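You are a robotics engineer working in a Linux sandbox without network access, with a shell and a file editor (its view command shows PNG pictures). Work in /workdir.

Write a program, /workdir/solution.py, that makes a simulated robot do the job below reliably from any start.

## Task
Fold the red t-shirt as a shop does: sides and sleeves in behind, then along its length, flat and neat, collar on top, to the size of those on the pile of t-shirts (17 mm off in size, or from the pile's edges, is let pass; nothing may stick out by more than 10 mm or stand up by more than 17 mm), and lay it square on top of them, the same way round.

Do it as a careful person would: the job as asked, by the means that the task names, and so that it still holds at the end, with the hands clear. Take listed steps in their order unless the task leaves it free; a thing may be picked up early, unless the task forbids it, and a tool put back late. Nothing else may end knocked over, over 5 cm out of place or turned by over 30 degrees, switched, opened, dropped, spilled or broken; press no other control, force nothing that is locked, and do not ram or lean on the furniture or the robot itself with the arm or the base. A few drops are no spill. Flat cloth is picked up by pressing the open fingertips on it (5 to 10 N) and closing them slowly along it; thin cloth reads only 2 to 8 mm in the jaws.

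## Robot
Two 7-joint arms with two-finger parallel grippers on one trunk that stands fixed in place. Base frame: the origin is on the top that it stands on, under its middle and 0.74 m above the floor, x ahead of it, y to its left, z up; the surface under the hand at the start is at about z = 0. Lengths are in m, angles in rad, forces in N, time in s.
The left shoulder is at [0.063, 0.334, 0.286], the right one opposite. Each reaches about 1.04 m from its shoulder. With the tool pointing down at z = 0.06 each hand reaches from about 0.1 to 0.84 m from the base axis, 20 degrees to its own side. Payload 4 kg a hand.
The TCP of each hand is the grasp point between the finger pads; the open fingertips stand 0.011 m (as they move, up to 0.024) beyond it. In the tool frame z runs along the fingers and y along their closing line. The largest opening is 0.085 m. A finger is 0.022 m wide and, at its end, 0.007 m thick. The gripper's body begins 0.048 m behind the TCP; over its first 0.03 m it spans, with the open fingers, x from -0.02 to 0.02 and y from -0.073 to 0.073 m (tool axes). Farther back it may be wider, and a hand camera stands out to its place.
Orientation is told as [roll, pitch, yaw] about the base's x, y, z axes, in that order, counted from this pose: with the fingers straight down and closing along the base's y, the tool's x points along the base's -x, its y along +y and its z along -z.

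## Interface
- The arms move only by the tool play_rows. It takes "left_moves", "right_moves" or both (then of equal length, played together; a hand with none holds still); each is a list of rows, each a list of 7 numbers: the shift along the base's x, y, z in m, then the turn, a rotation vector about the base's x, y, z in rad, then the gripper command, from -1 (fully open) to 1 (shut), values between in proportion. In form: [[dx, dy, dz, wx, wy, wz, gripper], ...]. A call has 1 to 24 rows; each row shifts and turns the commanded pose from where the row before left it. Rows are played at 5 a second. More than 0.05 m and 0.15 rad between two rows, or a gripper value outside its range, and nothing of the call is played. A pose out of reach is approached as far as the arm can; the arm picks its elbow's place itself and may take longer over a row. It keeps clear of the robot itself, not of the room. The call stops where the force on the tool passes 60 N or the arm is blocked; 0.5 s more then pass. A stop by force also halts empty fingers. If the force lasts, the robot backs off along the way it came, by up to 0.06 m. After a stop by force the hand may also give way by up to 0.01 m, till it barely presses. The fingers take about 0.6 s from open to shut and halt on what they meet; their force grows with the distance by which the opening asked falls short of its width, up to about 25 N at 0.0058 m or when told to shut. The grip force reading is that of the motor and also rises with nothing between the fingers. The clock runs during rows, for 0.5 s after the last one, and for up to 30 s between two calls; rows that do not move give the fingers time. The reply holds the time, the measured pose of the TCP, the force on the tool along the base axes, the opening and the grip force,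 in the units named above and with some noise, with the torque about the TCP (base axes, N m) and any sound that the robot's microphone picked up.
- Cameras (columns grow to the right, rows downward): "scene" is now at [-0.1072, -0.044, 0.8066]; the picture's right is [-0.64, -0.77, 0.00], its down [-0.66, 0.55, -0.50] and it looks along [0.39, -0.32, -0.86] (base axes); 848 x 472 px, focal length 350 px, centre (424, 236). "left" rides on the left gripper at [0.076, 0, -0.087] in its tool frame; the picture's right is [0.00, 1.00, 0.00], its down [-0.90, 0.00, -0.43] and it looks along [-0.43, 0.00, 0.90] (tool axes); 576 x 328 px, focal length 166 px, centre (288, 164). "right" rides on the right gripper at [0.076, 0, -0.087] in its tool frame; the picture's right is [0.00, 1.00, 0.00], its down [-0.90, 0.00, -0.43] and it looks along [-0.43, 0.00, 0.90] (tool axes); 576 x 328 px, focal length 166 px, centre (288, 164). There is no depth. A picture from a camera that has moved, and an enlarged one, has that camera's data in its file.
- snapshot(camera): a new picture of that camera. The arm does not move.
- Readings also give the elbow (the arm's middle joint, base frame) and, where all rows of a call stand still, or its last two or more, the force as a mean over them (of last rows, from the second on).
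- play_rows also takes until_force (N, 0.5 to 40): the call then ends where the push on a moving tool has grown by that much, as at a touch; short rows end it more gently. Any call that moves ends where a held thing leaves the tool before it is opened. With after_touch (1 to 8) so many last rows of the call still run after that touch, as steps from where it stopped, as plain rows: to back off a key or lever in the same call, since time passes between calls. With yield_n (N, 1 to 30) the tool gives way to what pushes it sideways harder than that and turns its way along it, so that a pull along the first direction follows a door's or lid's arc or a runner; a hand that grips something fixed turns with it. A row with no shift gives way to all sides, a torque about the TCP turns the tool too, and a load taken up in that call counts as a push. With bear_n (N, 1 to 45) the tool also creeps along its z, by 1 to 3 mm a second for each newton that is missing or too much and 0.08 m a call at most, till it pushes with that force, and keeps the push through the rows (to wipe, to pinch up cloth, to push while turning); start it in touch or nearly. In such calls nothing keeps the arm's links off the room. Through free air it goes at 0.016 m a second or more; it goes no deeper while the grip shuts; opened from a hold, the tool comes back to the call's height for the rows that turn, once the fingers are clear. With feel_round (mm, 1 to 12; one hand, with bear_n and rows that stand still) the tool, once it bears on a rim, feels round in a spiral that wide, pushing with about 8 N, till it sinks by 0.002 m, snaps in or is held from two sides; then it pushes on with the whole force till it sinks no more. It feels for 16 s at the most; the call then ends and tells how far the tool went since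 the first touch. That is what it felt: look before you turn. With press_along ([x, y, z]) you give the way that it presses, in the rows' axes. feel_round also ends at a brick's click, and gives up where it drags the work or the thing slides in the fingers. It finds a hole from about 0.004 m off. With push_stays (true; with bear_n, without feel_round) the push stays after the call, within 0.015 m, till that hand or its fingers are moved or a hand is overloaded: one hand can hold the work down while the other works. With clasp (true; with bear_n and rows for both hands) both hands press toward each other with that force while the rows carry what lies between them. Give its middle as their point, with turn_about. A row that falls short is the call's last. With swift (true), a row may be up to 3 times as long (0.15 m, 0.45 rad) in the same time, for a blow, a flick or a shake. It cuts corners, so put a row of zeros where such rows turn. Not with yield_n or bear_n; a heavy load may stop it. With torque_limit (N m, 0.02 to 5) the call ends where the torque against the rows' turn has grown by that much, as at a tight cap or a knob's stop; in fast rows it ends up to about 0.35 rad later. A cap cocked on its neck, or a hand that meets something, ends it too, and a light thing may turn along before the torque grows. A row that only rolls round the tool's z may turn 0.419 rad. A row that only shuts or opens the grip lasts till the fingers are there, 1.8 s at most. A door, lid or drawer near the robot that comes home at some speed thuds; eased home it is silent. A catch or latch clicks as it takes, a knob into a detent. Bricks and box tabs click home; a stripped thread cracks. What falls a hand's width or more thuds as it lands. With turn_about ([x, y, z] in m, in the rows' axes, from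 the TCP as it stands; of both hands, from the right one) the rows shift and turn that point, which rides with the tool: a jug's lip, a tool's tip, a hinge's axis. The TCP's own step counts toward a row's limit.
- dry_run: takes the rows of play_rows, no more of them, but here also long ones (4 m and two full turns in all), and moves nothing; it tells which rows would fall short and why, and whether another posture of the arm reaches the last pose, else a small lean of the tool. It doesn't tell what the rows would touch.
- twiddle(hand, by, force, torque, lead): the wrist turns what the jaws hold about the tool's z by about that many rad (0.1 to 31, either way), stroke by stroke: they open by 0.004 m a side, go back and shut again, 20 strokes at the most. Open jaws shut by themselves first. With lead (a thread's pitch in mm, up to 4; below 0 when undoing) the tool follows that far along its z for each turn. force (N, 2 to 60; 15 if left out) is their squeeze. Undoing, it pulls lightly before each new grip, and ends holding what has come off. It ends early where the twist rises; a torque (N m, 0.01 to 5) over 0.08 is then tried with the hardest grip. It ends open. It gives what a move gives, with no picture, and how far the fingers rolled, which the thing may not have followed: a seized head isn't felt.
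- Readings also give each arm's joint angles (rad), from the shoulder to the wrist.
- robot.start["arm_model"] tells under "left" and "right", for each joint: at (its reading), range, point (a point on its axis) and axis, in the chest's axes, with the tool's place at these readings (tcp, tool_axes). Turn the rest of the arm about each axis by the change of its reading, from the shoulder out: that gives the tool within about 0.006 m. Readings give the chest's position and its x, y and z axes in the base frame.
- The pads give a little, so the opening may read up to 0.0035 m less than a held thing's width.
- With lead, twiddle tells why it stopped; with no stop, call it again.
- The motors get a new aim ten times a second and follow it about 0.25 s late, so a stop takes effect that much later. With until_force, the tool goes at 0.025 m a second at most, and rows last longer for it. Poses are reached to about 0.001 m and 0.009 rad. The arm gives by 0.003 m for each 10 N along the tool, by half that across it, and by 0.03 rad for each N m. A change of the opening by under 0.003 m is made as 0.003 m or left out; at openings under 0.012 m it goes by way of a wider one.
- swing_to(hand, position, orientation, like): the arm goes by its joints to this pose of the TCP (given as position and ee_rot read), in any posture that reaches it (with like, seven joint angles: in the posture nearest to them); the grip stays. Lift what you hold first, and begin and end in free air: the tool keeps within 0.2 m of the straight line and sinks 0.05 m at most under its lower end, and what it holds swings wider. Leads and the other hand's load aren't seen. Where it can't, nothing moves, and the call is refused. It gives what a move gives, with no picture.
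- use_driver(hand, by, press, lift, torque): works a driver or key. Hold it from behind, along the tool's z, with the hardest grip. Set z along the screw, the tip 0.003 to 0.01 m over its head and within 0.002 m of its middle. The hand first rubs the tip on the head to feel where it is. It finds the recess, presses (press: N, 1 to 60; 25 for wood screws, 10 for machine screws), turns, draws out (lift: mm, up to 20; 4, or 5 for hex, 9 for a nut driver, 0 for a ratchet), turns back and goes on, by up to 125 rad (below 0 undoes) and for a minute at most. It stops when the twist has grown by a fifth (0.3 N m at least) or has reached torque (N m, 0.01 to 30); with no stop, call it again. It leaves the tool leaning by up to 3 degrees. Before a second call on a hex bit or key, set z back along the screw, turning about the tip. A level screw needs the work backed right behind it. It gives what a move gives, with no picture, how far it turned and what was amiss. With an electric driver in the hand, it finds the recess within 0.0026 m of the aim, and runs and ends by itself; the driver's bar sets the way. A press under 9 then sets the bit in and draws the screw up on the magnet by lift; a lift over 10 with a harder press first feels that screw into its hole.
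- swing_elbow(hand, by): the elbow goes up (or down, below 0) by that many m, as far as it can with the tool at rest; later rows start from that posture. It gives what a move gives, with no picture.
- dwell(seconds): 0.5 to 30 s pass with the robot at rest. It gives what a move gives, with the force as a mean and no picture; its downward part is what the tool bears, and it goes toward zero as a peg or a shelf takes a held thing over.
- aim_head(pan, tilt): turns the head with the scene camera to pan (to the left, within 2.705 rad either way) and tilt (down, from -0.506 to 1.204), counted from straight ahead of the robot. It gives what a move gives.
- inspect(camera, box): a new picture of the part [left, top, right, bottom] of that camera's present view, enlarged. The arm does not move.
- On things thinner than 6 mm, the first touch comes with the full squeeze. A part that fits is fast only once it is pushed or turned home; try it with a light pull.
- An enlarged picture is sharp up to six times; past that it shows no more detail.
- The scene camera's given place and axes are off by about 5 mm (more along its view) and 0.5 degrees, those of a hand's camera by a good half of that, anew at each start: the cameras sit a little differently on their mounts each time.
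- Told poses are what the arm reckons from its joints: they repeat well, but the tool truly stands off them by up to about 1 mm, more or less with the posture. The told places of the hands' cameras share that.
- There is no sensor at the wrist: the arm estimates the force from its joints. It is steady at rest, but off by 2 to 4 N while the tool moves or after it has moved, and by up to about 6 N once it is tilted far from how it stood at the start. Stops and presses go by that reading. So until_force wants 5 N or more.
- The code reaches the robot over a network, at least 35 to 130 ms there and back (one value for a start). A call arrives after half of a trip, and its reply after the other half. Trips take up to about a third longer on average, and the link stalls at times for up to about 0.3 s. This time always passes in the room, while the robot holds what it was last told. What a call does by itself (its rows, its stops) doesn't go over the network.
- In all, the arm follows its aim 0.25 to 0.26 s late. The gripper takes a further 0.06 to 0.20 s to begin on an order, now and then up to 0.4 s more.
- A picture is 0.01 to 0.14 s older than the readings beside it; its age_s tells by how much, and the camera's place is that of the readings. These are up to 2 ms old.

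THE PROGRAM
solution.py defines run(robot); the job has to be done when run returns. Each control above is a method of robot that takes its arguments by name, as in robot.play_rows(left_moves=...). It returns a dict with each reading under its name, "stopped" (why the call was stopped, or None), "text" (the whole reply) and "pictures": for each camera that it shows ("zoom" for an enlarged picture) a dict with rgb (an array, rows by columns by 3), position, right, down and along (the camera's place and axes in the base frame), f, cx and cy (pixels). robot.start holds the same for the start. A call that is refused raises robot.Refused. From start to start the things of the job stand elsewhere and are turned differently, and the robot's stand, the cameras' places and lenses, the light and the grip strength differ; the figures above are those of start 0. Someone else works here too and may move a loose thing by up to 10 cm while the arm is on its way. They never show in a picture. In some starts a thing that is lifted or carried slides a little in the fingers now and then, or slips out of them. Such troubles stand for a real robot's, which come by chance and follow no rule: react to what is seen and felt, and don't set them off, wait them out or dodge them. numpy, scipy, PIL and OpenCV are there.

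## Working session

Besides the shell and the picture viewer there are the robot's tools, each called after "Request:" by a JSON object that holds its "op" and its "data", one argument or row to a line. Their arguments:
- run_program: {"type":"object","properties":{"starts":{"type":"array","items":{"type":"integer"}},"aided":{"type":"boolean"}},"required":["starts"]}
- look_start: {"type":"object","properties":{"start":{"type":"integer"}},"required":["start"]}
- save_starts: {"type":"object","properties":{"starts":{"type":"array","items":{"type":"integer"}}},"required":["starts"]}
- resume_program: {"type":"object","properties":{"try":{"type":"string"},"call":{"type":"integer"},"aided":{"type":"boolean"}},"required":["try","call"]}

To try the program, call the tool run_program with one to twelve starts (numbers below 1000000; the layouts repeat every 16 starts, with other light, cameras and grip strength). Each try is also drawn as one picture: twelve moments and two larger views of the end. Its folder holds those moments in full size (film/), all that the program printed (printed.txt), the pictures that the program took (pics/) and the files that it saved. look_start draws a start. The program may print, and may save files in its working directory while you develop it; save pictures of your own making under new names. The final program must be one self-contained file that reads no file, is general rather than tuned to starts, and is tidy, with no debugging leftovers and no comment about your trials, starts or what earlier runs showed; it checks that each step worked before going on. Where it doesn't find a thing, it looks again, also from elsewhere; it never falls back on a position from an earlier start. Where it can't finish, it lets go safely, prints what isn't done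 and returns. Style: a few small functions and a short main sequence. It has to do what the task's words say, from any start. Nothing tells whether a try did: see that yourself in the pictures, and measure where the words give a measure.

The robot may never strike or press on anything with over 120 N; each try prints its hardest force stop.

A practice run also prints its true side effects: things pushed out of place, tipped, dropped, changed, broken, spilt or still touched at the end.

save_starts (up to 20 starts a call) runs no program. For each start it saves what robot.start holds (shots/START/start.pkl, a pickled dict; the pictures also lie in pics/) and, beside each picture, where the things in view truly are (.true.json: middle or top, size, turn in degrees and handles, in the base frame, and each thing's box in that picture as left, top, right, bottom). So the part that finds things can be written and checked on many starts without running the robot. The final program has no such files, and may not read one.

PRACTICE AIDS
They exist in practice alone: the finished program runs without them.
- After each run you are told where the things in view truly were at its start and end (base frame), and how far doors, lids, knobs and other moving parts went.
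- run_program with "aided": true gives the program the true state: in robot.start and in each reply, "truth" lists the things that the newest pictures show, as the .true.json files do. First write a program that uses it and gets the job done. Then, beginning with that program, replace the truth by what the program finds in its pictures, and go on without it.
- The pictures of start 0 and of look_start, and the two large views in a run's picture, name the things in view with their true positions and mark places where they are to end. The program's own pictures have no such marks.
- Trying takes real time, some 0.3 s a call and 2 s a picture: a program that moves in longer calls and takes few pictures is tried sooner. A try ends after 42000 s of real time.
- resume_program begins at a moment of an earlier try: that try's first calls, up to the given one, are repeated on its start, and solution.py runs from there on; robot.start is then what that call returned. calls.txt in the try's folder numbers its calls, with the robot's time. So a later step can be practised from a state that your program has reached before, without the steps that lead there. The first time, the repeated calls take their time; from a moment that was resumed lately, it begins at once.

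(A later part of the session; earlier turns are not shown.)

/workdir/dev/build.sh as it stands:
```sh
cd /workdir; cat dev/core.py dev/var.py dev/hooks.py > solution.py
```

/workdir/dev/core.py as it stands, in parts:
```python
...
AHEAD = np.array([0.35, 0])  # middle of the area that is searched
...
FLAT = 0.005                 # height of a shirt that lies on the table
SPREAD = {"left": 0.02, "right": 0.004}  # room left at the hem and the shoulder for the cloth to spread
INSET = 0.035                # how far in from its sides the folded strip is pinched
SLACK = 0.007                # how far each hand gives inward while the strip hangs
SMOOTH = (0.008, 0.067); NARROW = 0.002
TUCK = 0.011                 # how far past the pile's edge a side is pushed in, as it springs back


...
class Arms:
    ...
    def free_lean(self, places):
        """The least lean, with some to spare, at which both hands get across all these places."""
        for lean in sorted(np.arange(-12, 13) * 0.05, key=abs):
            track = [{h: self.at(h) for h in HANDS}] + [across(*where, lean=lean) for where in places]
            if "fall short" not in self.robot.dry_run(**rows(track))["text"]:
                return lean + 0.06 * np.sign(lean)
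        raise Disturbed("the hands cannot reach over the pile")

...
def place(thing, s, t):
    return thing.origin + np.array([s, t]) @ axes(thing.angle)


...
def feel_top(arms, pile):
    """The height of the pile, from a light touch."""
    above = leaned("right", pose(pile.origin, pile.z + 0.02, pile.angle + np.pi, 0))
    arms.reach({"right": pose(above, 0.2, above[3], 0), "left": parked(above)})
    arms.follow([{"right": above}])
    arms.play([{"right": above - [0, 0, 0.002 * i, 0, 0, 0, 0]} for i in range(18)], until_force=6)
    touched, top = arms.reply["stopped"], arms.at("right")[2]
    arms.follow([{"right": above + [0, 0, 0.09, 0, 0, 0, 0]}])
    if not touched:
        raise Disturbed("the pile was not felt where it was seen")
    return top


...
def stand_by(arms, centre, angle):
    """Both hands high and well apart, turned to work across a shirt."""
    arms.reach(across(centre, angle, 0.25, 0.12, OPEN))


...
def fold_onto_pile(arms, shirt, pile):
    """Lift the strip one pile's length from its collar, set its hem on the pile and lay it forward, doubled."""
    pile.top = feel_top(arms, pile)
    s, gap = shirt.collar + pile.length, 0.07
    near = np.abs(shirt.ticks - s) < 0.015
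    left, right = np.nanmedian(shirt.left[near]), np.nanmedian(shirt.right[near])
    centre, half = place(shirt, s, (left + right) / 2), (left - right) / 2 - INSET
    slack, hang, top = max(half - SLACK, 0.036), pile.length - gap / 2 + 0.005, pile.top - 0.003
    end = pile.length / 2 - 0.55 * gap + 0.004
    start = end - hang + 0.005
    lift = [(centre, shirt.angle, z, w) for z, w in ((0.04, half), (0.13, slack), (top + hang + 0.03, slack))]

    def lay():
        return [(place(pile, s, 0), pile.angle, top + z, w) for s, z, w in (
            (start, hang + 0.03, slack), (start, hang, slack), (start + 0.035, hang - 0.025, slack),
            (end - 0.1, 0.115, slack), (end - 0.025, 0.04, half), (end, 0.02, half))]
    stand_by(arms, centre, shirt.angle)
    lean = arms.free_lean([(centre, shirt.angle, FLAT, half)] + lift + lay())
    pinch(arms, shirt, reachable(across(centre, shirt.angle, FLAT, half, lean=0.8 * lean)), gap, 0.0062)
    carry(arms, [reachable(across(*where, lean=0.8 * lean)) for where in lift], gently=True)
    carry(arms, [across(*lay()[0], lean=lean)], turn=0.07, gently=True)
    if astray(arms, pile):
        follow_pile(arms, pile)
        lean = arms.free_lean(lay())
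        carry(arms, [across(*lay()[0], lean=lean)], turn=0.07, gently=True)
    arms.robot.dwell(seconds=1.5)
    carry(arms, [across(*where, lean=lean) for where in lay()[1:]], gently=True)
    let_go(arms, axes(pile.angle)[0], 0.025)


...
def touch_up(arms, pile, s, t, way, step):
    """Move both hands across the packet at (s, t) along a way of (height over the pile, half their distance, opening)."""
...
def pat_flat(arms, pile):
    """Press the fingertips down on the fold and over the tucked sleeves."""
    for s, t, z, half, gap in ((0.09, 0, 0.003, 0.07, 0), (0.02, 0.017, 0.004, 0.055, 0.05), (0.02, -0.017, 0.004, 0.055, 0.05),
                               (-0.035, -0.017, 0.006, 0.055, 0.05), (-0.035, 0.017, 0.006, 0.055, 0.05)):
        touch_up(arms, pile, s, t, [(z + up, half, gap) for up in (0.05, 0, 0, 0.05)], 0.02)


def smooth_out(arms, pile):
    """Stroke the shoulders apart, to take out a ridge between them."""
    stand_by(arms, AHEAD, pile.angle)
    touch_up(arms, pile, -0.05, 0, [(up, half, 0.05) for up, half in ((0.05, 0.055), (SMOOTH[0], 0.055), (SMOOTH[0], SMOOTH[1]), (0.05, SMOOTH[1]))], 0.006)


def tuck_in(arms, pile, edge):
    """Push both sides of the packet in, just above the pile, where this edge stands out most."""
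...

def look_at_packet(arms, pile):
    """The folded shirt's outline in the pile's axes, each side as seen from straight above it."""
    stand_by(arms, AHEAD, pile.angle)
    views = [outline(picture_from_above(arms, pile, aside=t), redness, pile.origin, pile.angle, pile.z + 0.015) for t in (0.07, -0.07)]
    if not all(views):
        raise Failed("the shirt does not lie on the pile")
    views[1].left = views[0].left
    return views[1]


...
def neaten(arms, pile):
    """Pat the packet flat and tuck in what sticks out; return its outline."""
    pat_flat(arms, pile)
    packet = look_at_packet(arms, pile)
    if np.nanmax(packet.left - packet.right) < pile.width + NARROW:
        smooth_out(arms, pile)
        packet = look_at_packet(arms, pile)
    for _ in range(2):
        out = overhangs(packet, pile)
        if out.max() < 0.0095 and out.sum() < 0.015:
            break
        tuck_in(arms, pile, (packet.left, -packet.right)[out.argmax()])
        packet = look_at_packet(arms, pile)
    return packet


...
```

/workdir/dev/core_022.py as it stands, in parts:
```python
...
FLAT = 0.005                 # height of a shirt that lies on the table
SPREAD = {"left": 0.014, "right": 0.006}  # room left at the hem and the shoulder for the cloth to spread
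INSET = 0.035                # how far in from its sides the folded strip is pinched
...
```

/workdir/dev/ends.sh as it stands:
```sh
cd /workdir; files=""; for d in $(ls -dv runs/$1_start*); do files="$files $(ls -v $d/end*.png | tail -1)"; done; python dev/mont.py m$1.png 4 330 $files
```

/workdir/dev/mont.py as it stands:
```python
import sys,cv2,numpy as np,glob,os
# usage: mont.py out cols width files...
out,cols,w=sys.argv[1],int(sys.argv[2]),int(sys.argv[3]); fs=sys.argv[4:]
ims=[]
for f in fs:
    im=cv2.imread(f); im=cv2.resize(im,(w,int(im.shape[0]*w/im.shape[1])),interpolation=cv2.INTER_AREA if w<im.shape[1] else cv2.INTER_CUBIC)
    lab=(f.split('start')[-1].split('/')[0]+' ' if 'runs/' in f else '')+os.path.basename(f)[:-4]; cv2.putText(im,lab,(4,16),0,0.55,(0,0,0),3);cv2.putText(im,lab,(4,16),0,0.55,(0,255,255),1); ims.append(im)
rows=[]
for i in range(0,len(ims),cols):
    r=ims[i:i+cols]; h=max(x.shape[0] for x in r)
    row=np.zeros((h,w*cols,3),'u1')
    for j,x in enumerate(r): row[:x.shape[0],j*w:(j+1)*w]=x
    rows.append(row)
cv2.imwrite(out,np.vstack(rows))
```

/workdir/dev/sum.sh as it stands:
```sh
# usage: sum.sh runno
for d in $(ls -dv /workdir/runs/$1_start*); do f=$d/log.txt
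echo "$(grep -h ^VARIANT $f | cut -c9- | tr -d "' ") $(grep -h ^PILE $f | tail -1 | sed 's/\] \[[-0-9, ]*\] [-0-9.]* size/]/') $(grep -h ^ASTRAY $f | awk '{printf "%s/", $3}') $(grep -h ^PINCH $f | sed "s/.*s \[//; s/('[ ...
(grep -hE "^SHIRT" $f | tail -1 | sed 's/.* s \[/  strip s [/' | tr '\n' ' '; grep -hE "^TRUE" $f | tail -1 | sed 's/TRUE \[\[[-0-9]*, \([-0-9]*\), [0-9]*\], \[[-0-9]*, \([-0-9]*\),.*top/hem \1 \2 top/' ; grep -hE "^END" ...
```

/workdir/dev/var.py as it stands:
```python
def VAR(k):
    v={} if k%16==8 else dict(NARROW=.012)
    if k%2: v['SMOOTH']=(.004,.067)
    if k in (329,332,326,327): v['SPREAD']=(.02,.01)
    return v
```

```bash
cd /workdir && bash dev/sum.sh 029 | grep -v "PRINT Done" | cut -c1-180; bash dev/ends.sh 029 2>&1 | tail -1
```

```text
31713{NARROW:0.012,SMOOTH:(0.004,0.067)} PILE [[0,0],1.3] [181,222,37] 0/0/0/0/ 3.9,3.7|3.9,4.4|7.6,8.5|
  strip s [-159,279] L [93,87,85,85,85,81] R [-95,-89,-89,-89,-89,-87] hem -27 13 top 0.023
  1 box [-111,121,-109,105] W 214 L [105,105,103,99,93,87] R [-89,-99,-103,-97,-91,-83] over [14,18] hem [-69,-60],[-95,31] neck [-100,5] top 0.071 pile [1,0]
  2 box [-113,121,-101,99] W 200 L [95,97,97,99,95,89] R [-81,-91,-91,-93,-91,-83] over [8,10] hem [-71,-56],[-95,29] neck [-101,7] top 0.076 pile [2,0]
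  3 box [-113,125,-97,89] W 186 L [83,85,85,89,87,83] R [-83,-93,-93,-97,-95,-89] over [2,6] hem [-70,-58],[-93,15] neck [-99,-5] top 0.08 pile [4,-9]
      1      ! stopped in row 12 (right hand): the force on the tool changed by as much as was asked; the commanded pose now lies on the row's line,as far along as the tool got
      1 NOTE TOP 38.4
31814{NARROW:0.012} PILE [[1,-1],0.3] [181,220,35] 0/0/0/0/ 4.8,4.8|4.4,4.8|7.1,8.0|
  strip s [-159,279] L [89,85,85,85,85,85] R [-89,-87,-87,-89,-89,-91] hem -27 18 top 0.026
  1 box [-109,119,-97,109] W 206 L [103,109,103,97,91,89] R [-95,-97,-95,-93,-91,-85] over [18,6] hem [-82,-38],[-83,12] neck [-98,7] top 0.069 pile [-1,1]
  2 box [-109,121,-97,101] W 198 L [99,99,95,95,91,89] R [-95,-97,-93,-95,-89,-85] over [10,6] hem [-79,-42],[-83,6] neck [-98,3] top 0.071 pile [0,-1]
  3 box [-117,125,-93,105] W 198 L [95,99,101,105,103,101] R [-85,-93,-89,-87,-81,-73] over [14,6] hem [-79,-35],[-83,15] neck [-98,11] top 0.072 pile [1,9]
      1      ! stopped in row 11 (right hand): the force on the tool changed by as much as was asked; the commanded pose now lies on the row's line,as far along as the tool got
      1 NOTE TOP 37.5
      1 PRINT Not done: the shirt is folded on the pile,but it is not the size of the pile and a side sticks out
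31915{NARROW:0.012,SMOOTH:(0.004,0.067)} PILE [[1,0],1.2] [182,222,35] 0/0/0/0/ 3.5,4.0|4.4,3.5|7.3,7.7|
  strip s [-161,278] L [87,85,83,83,81,81] R [-93,-89,-87,-87,-85,-87] hem -25 11 top 0.024
  1 box [-113,115,-95,99] W 194 L [99,97,95,91,89,87] R [-87,-93,-95,-91,-83,-81] over [8,6] hem [-59,-34],[-91,21] neck [-103,11] top 0.072 pile [-1,0]
      1      ! stopped in row 12 (right hand): the force on the tool changed by as much as was asked; the commanded pose now lies on the row's line,as far along as the tool got
      1 NOTE TOP 38.4
      1 PRINT Not done: the shirt does not lie on the pile
3200{NARROW:0.012} PILE [[0,-1],1.0] [180,218,36] 0/0/0/0/ 5.3,4.3|5.3,4.8|7.6,8.4|
  strip s [-161,281] L [87,85,85,83,81,79] R [-91,-87,-85,-87,-87,-83] hem -20 9 top 0.023
  1 box [-113,113,-97,95] W 192 L [93,95,93,89,87,85] R [-95,-97,-93,-89,-85,-85] over [5,7] hem [-79,-11],[-90,3] neck [-95,7] top 0.075 pile [0,1]
      1      ! stopped in row 10 (right hand): the force on the tool changed by as much as was asked; the commanded pose now lies on the row's line,as far along as the tool got
      1 NOTE TOP 40.7
3211{NARROW:0.012,SMOOTH:(0.004,0.067)} PILE [[1,0],0.9] [182,222,34] 0/0/0/0/ 4.4,4.7|4.7,4.7|9.1,8.3|
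  strip s [-163,279] L [83,81,81,81,81,79] R [-93,-91,-91,-91,-91,-87] hem -21 12 top 0.023
  1 box [-111,123,-99,91] W 190 L [89,91,91,89,87,87] R [-95,-97,-95,-87,-85,-85] over [2,8] hem [-80,-24],[-73,31] neck [-100,3] top 0.07 pile [-1,0]
  2 box [-111,123,-97,93] W 190 L [91,93,93,91,89,89] R [-95,-97,-93,-85,-83,-85] over [2,8] hem [-80,-23],[-72,33] neck [-99,4] top 0.069 pile [-1,0]
      1      ! stopped in row 11 (right hand): the force on the tool changed by as much as was asked; the commanded pose now lies on the row's line,as far along as the tool got
      1 NOTE TOP 38.7
3233{NARROW:0.012,SMOOTH:(0.004,0.067)} PILE [[1,0],0.4] [181,222,38] 0/0/0/0/ 5.1,3.9|4.7,5.1|8.6,8.6|
  strip s [-161,279] L [91,87,85,87,87,85] R [-91,-85,-83,-83,-85,-87] hem -24 18 top 0.024
  1 box [-113,113,-93,109] W 202 L [107,107,101,93,89,85] R [-91,-93,-89,-87,-85,-85] over [18,4] hem [-74,-21],[-87,16] neck [-102,1] top 0.07 pile [-1,0]
  2 box [-113,113,-91,103] W 194 L [99,99,95,93,87,85] R [-87,-91,-89,-87,-85,-85] over [12,4] hem [-74,-22],[-87,13] neck [-100,0] top 0.071 pile [0,-2]
  3 box [-113,113,-91,97] W 188 L [93,97,97,95,91,87] R [-89,-91,-89,-87,-83,-81] over [6,2] hem [-75,-22],[-89,13] neck [-102,-1] top 0.071 pile [0,-1]
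      1      ! stopped in row 13 (right hand): the force on the tool changed by as much as was asked; the commanded pose now lies on the row's line,as far along as the tool got
      1 NOTE TOP 37.9
3255{NARROW:0.012,SMOOTH:(0.004,0.067)} PILE [[1,0],0.8] [181,222,35] 0/0/0/0/ 3.3,3.5|4.4,4.0|7.3,8.4|
  strip s [-161,279] L [87,83,81,83,81,81] R [-87,-87,-85,-85,-83,-83] hem -13 13 top 0.024
  1 box [-115,115,-101,105] W 206 L [103,103,97,89,85,85] R [-101,-101,-95,-87,-83,-81] over [15,11] hem [-85,-27],[-89,18] neck [-104,-2] top 0.07 pile [-1,0]
  2 box [-113,121,-99,89] W 188 L [89,87,87,81,79,79] R [-97,-97,-97,-93,-91,-87] over [4,9] hem [-80,-35],[-87,6] neck [-99,-14] top 0.076 pile [2,-8]
      1      ! stopped in row 11 (right hand): the force on the tool changed by as much as was asked; the commanded pose now lies on the row's line,as far along as the tool got
      1 NOTE TOP 38.7
3266{NARROW:0.012,SPREAD:(0.02,0.01)} PILE [[2,-1],0.8] [180,220,36] 0/0/0/0/ 3.6,3.6|4.3,4.1|8.4,8.4|
  strip s [-157,281] L [81,83,85,85,85,85] R [-83,-81,-81,-81,-81,-81] hem -17 17 top 0.026
  1 box [-111,115,-85,93] W 178 L [93,93,91,87,85,85] R [-85,-85,-85,-83,-85,-85] over [4,0] hem [-74,-2],[-77,17] neck [-99,3] top 0.074 pile [-2,1]
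  2 box [-105,87,-181,87] W 268 L [11,45,81,83,81,0] R [-57,-177,-173,-137,-105,0] over [6,91] hem [-89,-123],[-57,-78] neck [-39,24] top 0.115 pile [-2,1]
  3 box [-97,93,-163,97] W 260 L [9,47,83,91,97,0] R [-39,-159,-161,-135,-103,0] over [8,73] hem [-82,-109],[-35,-60] neck [-33,30] top 0.116 pile [6,9]
  4 box [-91,97,-161,101] W 262 L [1,45,83,97,99,65] R [-29,-157,-155,-135,-103,59] over [11,71] hem [-72,-116],[-27,-53] neck [-29,32] top 0.116 pile [10,11]
      1      ! stopped in row 12 (right hand): the force on the tool changed by as much as was asked; the commanded pose now lies on the row's line,as far along as the tool got
      1 NOTE TOP 38.5
      1 PRINT Not done: the shirt is folded on the pile,but it is not the size of the pile and it is not square on the pile and a side sticks out
3277{NARROW:0.012,SMOOTH:(0.004,0.067),SPREAD:(0.02,0.01)} PILE [[1,-1],0.8] [180,218,33] 0/0/0/0/ 4.7,6.5|6.1,4.0|8.0,10.1|
  strip s [-159,279] L [85,83,83,83,83,79] R [-89,-87,-85,-85,-85,-85] hem -17 14 top 0.025
  1 box [-111,111,-89,101] W 190 L [99,99,95,91,87,81] R [-85,-85,-87,-87,-83,-85] over [11,4] hem [-72,-9],[-81,5] neck [-98,5] top 0.076 pile [-1,1]
  2 box [-113,111,-93,91] W 184 L [91,91,89,87,85,83] R [-91,-93,-93,-87,-85,-85] over [4,3] hem [-72,-10],[-81,4] neck [-99,-2] top 0.075 pile [-1,1]
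      1      ! stopped in row 11 (right hand): the force on the tool changed by as much as was asked; the commanded pose now lies on the row's line,as far along as the tool got
      1 NOTE TOP 37.9
3299{NARROW:0.012,SMOOTH:(0.004,0.067),SPREAD:(0.02,0.01)} PILE [[0,0],0.6] [181,222,39] 0/0/0/0/ 4.8,3.3|4.8,4.5|8.4,8.4|
  strip s [-163,281] L [85,83,83,87,85,83] R [-89,-87,-85,-85,-85,-83] hem -19 12 top 0.024
  1 box [-109,115,-91,101] W 192 L [99,99,95,91,85,81] R [-85,-89,-91,-87,-83,-83] over [10,4] hem [-91,-28],[-88,11] neck [-96,4] top 0.072 pile [3,-1]
  2 box [-111,115,-93,101] W 194 L [99,99,95,91,85,81] R [-89,-89,-93,-87,-83,-83] over [10,4] hem [-92,-31],[-88,10] neck [-97,-1] top 0.072 pile [3,-1]
  3 box [-109,119,-97,87] W 184 L [87,87,87,85,83,77] R [-93,-91,-97,-93,-87,-85] over [2,6] hem [-88,-36],[-86,0] neck [-94,-9] top 0.072 pile [5,-6]
      1      ! stopped in row 14 (right hand): the force on the tool changed by as much as was asked; the commanded pose now lies on the row's line,as far along as the tool got
      1 NOTE TOP 37.8
33212{NARROW:0.012,SPREAD:(0.02,0.01)} PILE [[0,0],1.4] [181,222,35] 0/0/0/0/ 4.7,3.2|4.7,4.0|8.4,8.7|
  strip s [-161,279] L [81,79,79,81,83,81] R [-87,-85,-83,-83,-85,-83] hem -23 7 top 0.025
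  1 box [-105,119,-87,95] W 182 L [91,93,95,89,85,83] R [-83,-87,-87,-85,-83,-81] over [4,2] hem [-56,-18],[-68,11] neck [-91,7] top 0.078 pile [0,0]
  2 box [-109,119,-85,97] W 182 L [93,97,95,91,85,83] R [-83,-79,-83,-85,-83,-81] over [6,2] hem [-56,-16],[-71,12] neck [-95,9] top 0.075 pile [0,0]
      1      ! stopped in row 12 (right hand): the force on the tool changed by as much as was asked; the commanded pose now lies on the row's line,as far along as the tool got
      1 NOTE TOP 37.5
      2 PRINT A finishing touch is left out: the hands cannot reach over the pile
4248{} PILE [[0,1],0.4] [181,222,34] 0/0/0/0/ 4.0,4.0|4.5,5.1|7.2,7.7|
  strip s [-163,279] L [85,81,81,83,83,81] R [-83,-83,-83,-83,-83,-83] hem -16 9 top 0.024
  1 box [-113,115,-75,105] W 180 L [105,105,101,95,89,87] R [-75,-75,-73,-73,-69,-69] over [14,2] hem [-98,-21],[-79,45] neck [-100,10] top 0.074 pile [0,-1]
  2 box [-113,115,-71,113] W 184 L [113,113,109,101,91,89] R [-71,-71,-69,-71,-69,-69] over [22,0] hem [-100,-16],[-80,52] neck [-101,16] top 0.074 pile [-1,2]
  3 box [-113,115,-71,113] W 184 L [113,113,109,101,91,89] R [-71,-71,-71,-71,-69,-69] over [22,0] hem [-100,-16],[-80,52] neck [-101,16] top 0.074 pile [-1,2]
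  4 box [-113,115,-71,115] W 186 L [115,113,109,101,91,89] R [-71,-71,-71,-71,-69,-69] over [24,0] hem [-100,-16],[-80,52] neck [-101,16] top 0.074 pile [-1,2]
      1      ! left hand out of reach,approached as far as the arm can: row 17 (row 17: joint 7 at its end (1 is at the shoulder); short by 0.02 m and 0.087 rad)
      1      ! stopped in row 10 (right hand): the force on the tool changed by as much as was asked; the commanded pose now lies on the row's line,as far along as the tool got
      1 NOTE TOP 37.8
      2 PRINT A finishing touch is left out: the hands cannot reach over the pile
      1 PRINT Not done: the shirt is folded on the pile,but it is not square on the pile and a side sticks out
```

View /workdir/m029.png

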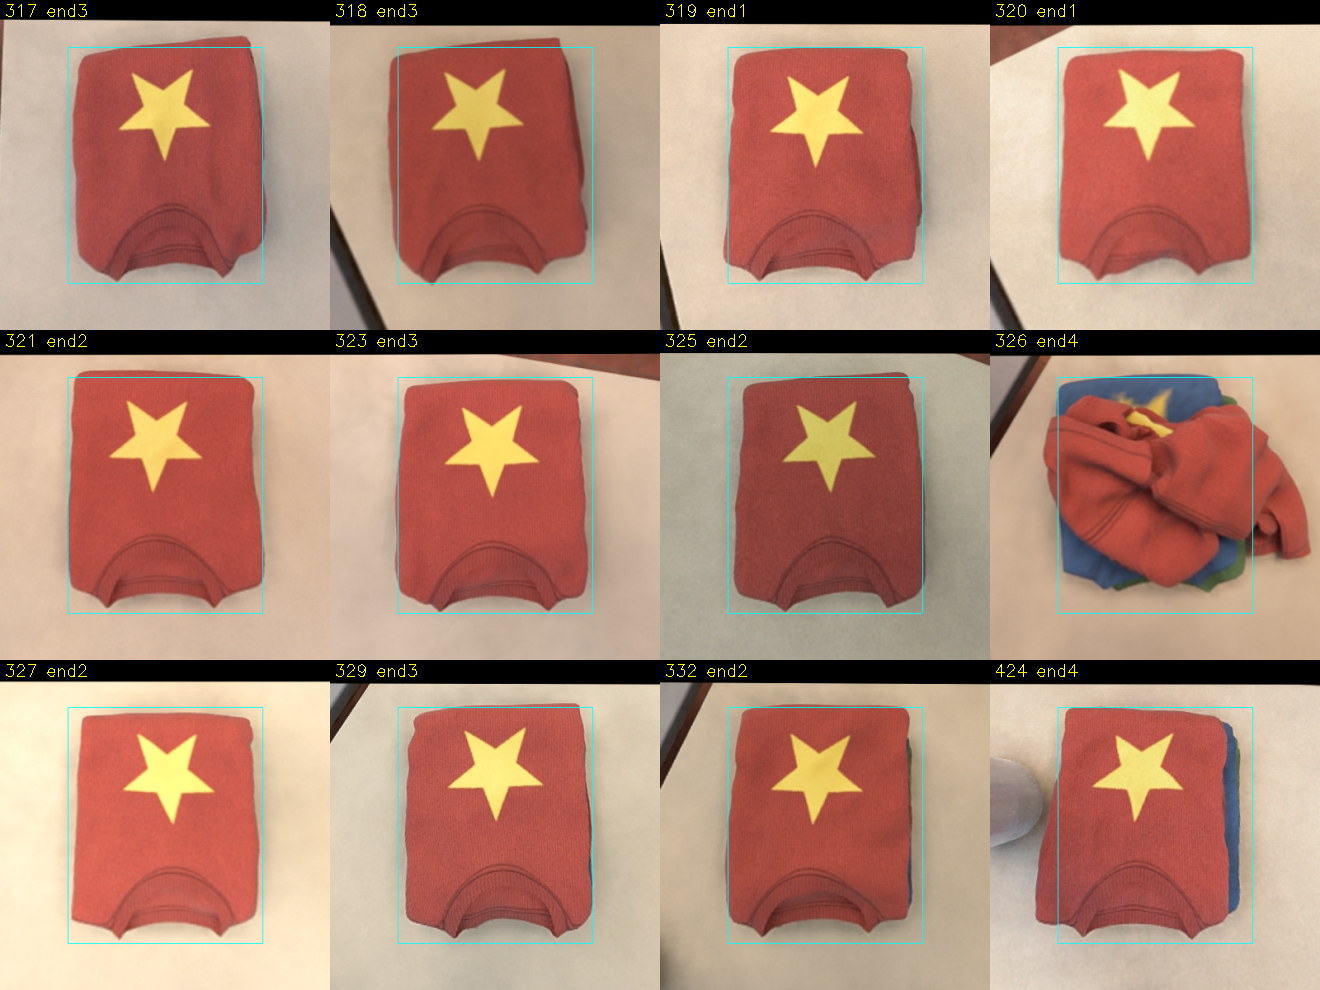

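View /workdir/runs/029_start319/film.png

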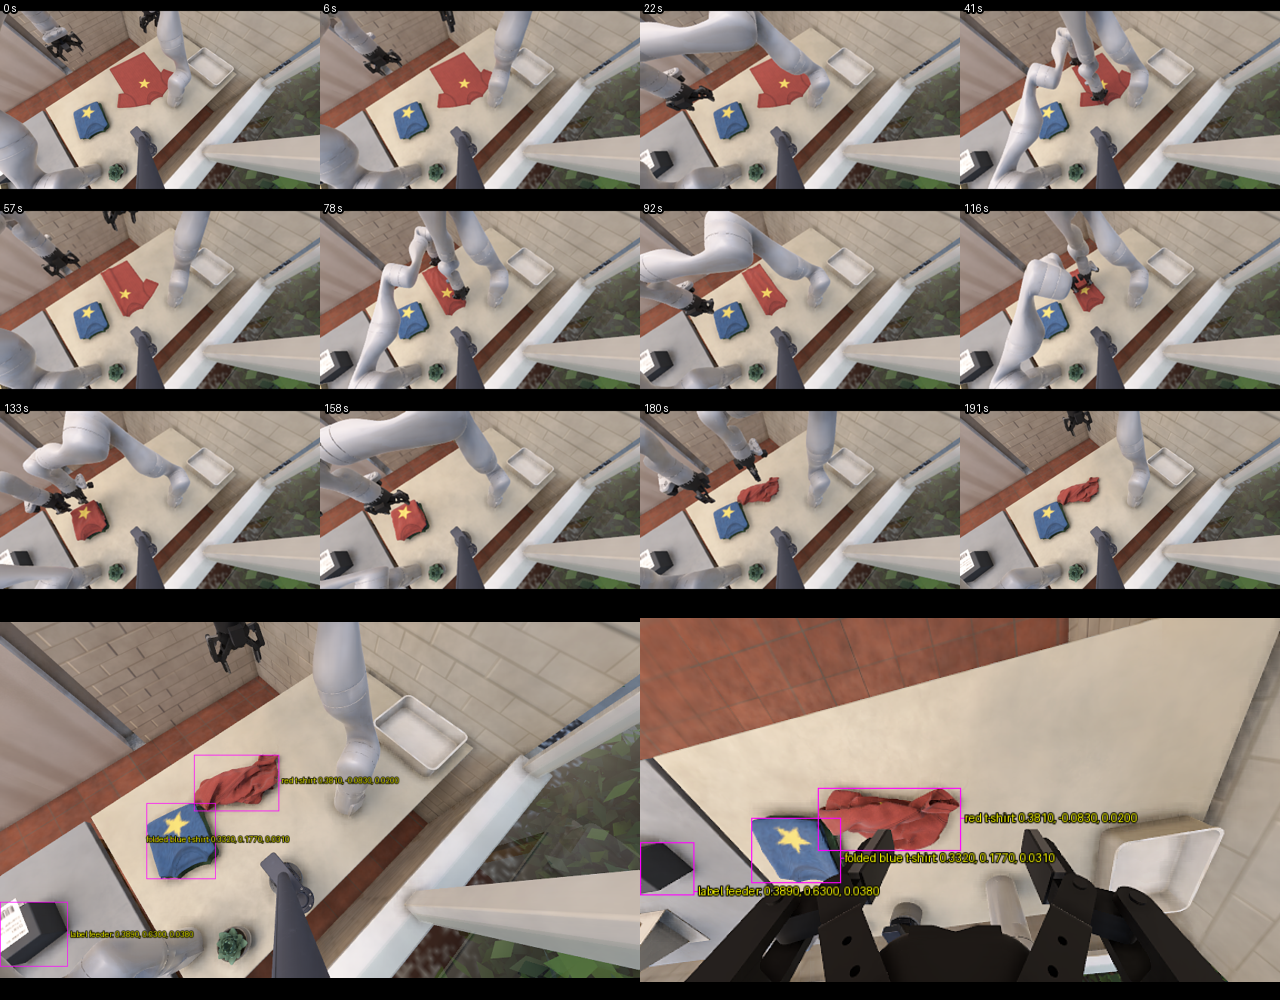

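```bash
cd /workdir && grep -n -B4 -A8 "joint 7 at its end (1 is at the shoulder); short by 0.02 m" runs/029_start424/log.txt | grep -v dry | cut -c1-170 | head -30; grep -A2 -E "play_rows (pinch<fold_onto|carry<carry|carry<fold_onto|let_go<fold_onto)" runs/029_start424/log.txt | tail -28 | cut -c1-150; grep -A2 "feel_top" runs/029_start320/log.txt runs/029_start321/log.txt -h | grep " r " | cut -c1-120
```

```text
119-NOTE TOP 37.8
120-#46 [  572s t=96.4] play_rows reach<stand_by  
121-     l [217, 86, 250] [-1.07, -0.0, 0.02] F [-1.0, -0.5, -0.1] gap 0.0851 0.2 q [1.1, 0.0, 0.1, 2.0, -0.0, 1.2, -3.1]
122-     r [336, -117, 245] [2.39, -0.01, 0.02] F [-0.5, 2.0, -0.5] gap 0.0803 0.0 q [1.0, 0.1, 0.4, 1.9, -0.0, 1.2, -1.4]
123:     ! left hand out of reach, approached as far as the arm can: row 17 (row 17: joint 7 at its end (1 is at the shoulder); short by 0.02 m and 0.087 rad)
124-#47 [  575s t=100.6] swing_to reach<stand_by  
125-     l [189, 45, 250] [-0.86, -0.0, 0.02] F [-0.5, -0.2, 0.7] gap 0.0851 0.0 q [2.4, 0.3, 1.6, 1.9, -0.3, 1.2, -3.0]
126-     r [336, -117, 245] [2.39, -0.01, 0.02] F [-0.5, 2.1, -0.5] gap 0.0803 0.0 q [1.0, 0.1, 0.4, 1.9, -0.0, 1.2, -1.4]
127-#48 [  577s t=102.9] swing_to reach<stand_by  
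128-     l [189, 45, 250] [-0.86, -0.0, 0.02] F [-0.5, 0.0, 0.5] gap 0.0851 0.0 q [2.4, 0.3, 1.6, 1.9, -0.3, 1.2, -3.0]
129-     r [345, -136, 249] [2.28, 0.0, 0.02] F [-1.1, 1.8, -1.2] gap 0.0803 0.0 q [0.4, 0.1, -0.2, 1.8, 0.1, 1.2, -1.5]
#36 [  532s t=73.1] play_rows carry<carry  
     l [464, 29, 8] [-2.48, -0.01, 0.01] F [-1.9, 0.8, 2.5] gap 0.0045 7.4 q [1.0, 0.9, 0.6, 1.6, -0.6, 0.8, -0.8]
     r [184, -207, 11] [-2.47, -0.01, -0.24] F [-0.1, 1.6, 0.7] gap 0.0051 8.1 q [0.8, 0.5, 0.0, 2.5, -0.1, 0.4, 0.0]
--
#68 [  585s t=105.7] play_rows pinch<fold_onto_pile  
     l [235, -10, 99] [-0.86, -0.0, 0.32] F [-0.7, -1.0, -0.9] gap 0.0701 0.0 q [1.6, 0.8, 1.1, 1.7, -0.7, 1.4, -2.7]
     r [297, -81, 100] [2.28, 0.0, -0.5] F [1.0, -0.1, 0.6] gap 0.0704 0.1 q [0.1, 0.5, -0.3, 2.1, -0.5, 0.8, -0.9]
--
#71 [  600s t=108.0] play_rows pinch<fold_onto_pile  
     l [236, -9, 9] [-0.86, 0.0, 0.32] F [-1.2, 0.1, 0.6] gap 0.0701 0.0 q [1.6, 1.0, 1.0, 1.7, -0.8, 1.2, -2.6]
     r [298, -81, 11] [2.28, -0.0, -0.5] F [-0.1, 0.6, -0.2] gap 0.0704 0.1 q [0.1, 0.7, -0.3, 2.1, -0.5, 0.5, -0.8]
#72 [  824s t=117.0] play_rows pinch<fold_onto_pile  
     l [237, -10, 7] [-0.85, 0.01, 0.31] F [1.0, -0.4, 9.1] gap 0.0072 14.5 q [1.6, 1.0, 0.9, 1.7, -0.8, 1.2, -2.6]
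     r [298, -80, 9] [2.29, 0.0, -0.5] F [-0.8, -0.5, 9.2] gap 0.0077 16.4 q [0.1, 0.8, -0.3, 2.1, -0.5, 0.5, -0.8]
--
#73 [  909s t=120.6] play_rows carry<carry  
     l [239, -14, 253] [-0.86, -0.0, 0.24] F [-0.7, -0.4, -0.9] gap 0.0072 14.7 q [1.7, 0.6, 1.2, 1.5, -0.5, 1.6, -2.8]
     r [293, -76, 254] [2.28, 0.0, -0.57] F [0.4, 0.3, -1.9] gap 0.0072 15.1 q [0.1, 0.3, -0.3, 1.9, -0.5, 1.3, -1.0]
#74 [  975s t=123.7] play_rows carry<carry  
     l [77, 144, 256] [-0.69, 0.0, 0.34] F [-0.2, -2.2, -0.9] gap 0.0072 14.6 q [2.5, 0.6, 2.0, 2.1, -0.4, 1.7, -2.8]
     r [138, 93, 256] [2.45, 0.0, -0.68] F [1.7, -1.4, -0.4] gap 0.0072 15.2 q [0.5, 0.3, -0.5, 1.9, -0.6, 1.0, -1.3]
--
#78 [ 1124s t=129.9] play_rows carry<carry  
     l [190, 291, 56] [-0.69, -0.01, 0.42] F [-1.1, -1.6, 5.3] gap 0.0077 16.5 q [1.3, 0.8, 1.2, 2.4, -0.6, 0.9, -2.0]
     r [263, 232, 57] [2.45, 0.0, -0.61] F [-2.4, -3.6, 5.0] gap 0.0077 15.8 q [0.7, 0.9, -0.3, 1.4, -0.5, 0.9, -1.3]
#79 [ 1182s t=132.3] play_rows let_go<fold_onto_pile  
     l [197, 300, 115] [-0.69, 0.01, 0.42] F [-1.2, -0.1, -1.1] gap 0.0256 0.0 q [1.5, 0.6, 1.5, 2.4, -0.4, 1.1, -2.1]
     r [270, 240, 115] [2.45, -0.01, -0.61] F [-0.3, -0.7, -1.2] gap 0.0253 0.1 q [0.7, 0.9, -0.3, 1.3, -0.4, 1.0, -1.4]
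     r [459, 162, 201] [2.69, 0.0, -0.0] F [0.4, 0.8, -0.5] gap 0.0 20.2 q [1.0, 0.9, 0.3, 0.8, -0.2, 1.5, -1.2]
     r [461, 161, 56] [2.69, 0.0, -0.0] F [0.0, 1.0, -1.3] gap 0.0 19.8 q [1.0, 1.0, 0.3, 1.0, -0.2, 1.2, -1.2]
     r [462, 161, 41] [2.69, 0.0, -0.0] F [0.0, 1.6, 0.6] gap 0.0 20.0 q [1.0, 1.0, 0.3, 1.0, -0.3, 1.1, -1.2]
     r [460, 163, 146] [2.69, 0.0, 0.01] F [-1.1, 2.6, 0.0] gap 0.0 19.4 q [1.0, 0.9, 0.3, 0.9, -0.2, 1.4, -1.2]
     r [415, 156, 200] [3.04, -0.0, 0.0] F [-0.9, 0.5, 0.2] gap 0.0 21.1 q [1.0, 0.8, 0.2, 1.0, -0.2, 1.4, -1.0]
     r [415, 156, 53] [3.04, -0.0, 0.0] F [-1.3, 1.3, -1.1] gap 0.0 21.0 q [1.0, 0.9, 0.2, 1.2, -0.2, 1.0, -0.9]
     r [414, 156, 39] [3.04, -0.0, 0.0] F [-1.4, -0.3, 1.6] gap 0.0 16.7 q [1.0, 0.9, 0.2, 1.2, -0.2, 1.0, -0.9]
     r [415, 156, 144] [3.03, -0.0, 0.0] F [-0.8, 0.9, 0.6] gap 0.0 21.5 q [1.0, 0.8, 0.2, 1.1, -0.2, 1.3, -1.0]
```

```bash
cd /workdir && cp dev/core.py dev/core_029.py && python - <<'EOF'
s=open('dev/core.py').read()
def rep(a,b):
    global s
    assert s.count(a)==1,a
    s=s.replace(a,b)
rep('"right": 0.004}','"right": 0.006}')
rep('SMOOTH = (0.008, 0.067); NARROW = 0.002\n','')
rep("TUCK = 0.011                 # how far past the pile's edge a side is pushed in, as it springs back\n",'')
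rep('until_force=6','until_force=8')
a=s.index('def smooth_out('); b=s.index('def look_at_packet(')
s=s[:a]+'''def tuck_in(arms, pile, edge, depth):
    """Push both sides of the packet in past the pile's edges, just above them, where this edge stands out most."""
    s = np.clip(pile.ticks[edge > np.nanmax(edge) - 0.003].mean(), -0.065, 0.06)
    push = [(0, 0.02), (0.007, 0.009), (0.007, -depth), (0.007, -depth), (0.007, 0.025)]
    way = [(0.1, 0.045, 0.015), (0, 0.04, 0.015), *((up, out, gap) for gap in (0.015, 0.055) for up, out in push), (0.08, 0.03, 0.055)]
    stand_by(arms, AHEAD, pile.angle)
    touch_up(arms, pile, s, 0, [(up, pile.width / 2 + 0.011 + out, gap) for up, out, gap in way], 0.01)


'''+s[b:]
rep('''    if np.nanmax(packet.left - packet.right) < pile.width + NARROW:
        smooth_out(arms, pile)
        packet = look_at_packet(arms, pile)
''','')
rep('[out.argmax()])','[out.argmax()], min(0.008 + 0.22 * out.sum(), 0.016))')
rep('pile.top - 0.003','pile.top')
rep('''((0.09, 0, 0.003, 0.07, 0), (0.02, 0.017, 0.004, 0.055, 0.05), (0.02, -0.017, 0.004, 0.055, 0.05),
                               (-0.035, -0.017, 0.006, 0.055, 0.05), (-0.035, 0.017, 0.006, 0.055, 0.05)):''','''((0.09, 0, 0.004, 0.07, 0), (0.02, 0.017, 0.006, 0.055, 0.05), (0.02, -0.017, 0.006, 0.055, 0.05),
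                               (-0.03, -0.017, 0.008, 0.055, 0.05), (-0.03, 0.017, 0.008, 0.055, 0.05)):''')
rep('''    def lay():
        return [(place(pile, s, 0), pile.angle''','''    def lay(lean):
        return [(place(pile, s, -0.002 - 0.005 * lean), pile.angle''')
rep('+ lift + lay())','+ lift + lay(0))')
rep('arms.free_lean(lay())','arms.free_lean(lay(0))')
s=s.replace('lay()[','lay(lean)[')
open('dev/core.py','w').write(s)
EOF
echo 'def VAR(k): return {}' > dev/var.py
sed -i 's/! .\*(reach|stopped)/! .*(reach|left the tool|passed|blocked)/' dev/sum.sh
bash dev/build.sh && python dev/mock.py 5 8 2>&1 | tail -6
```

```text
Not done: the shirt is folded on the pile, but a side sticks out
5 done t=173
Not done: the shirt is folded on the pile, but a side sticks out
8 done t=178
```

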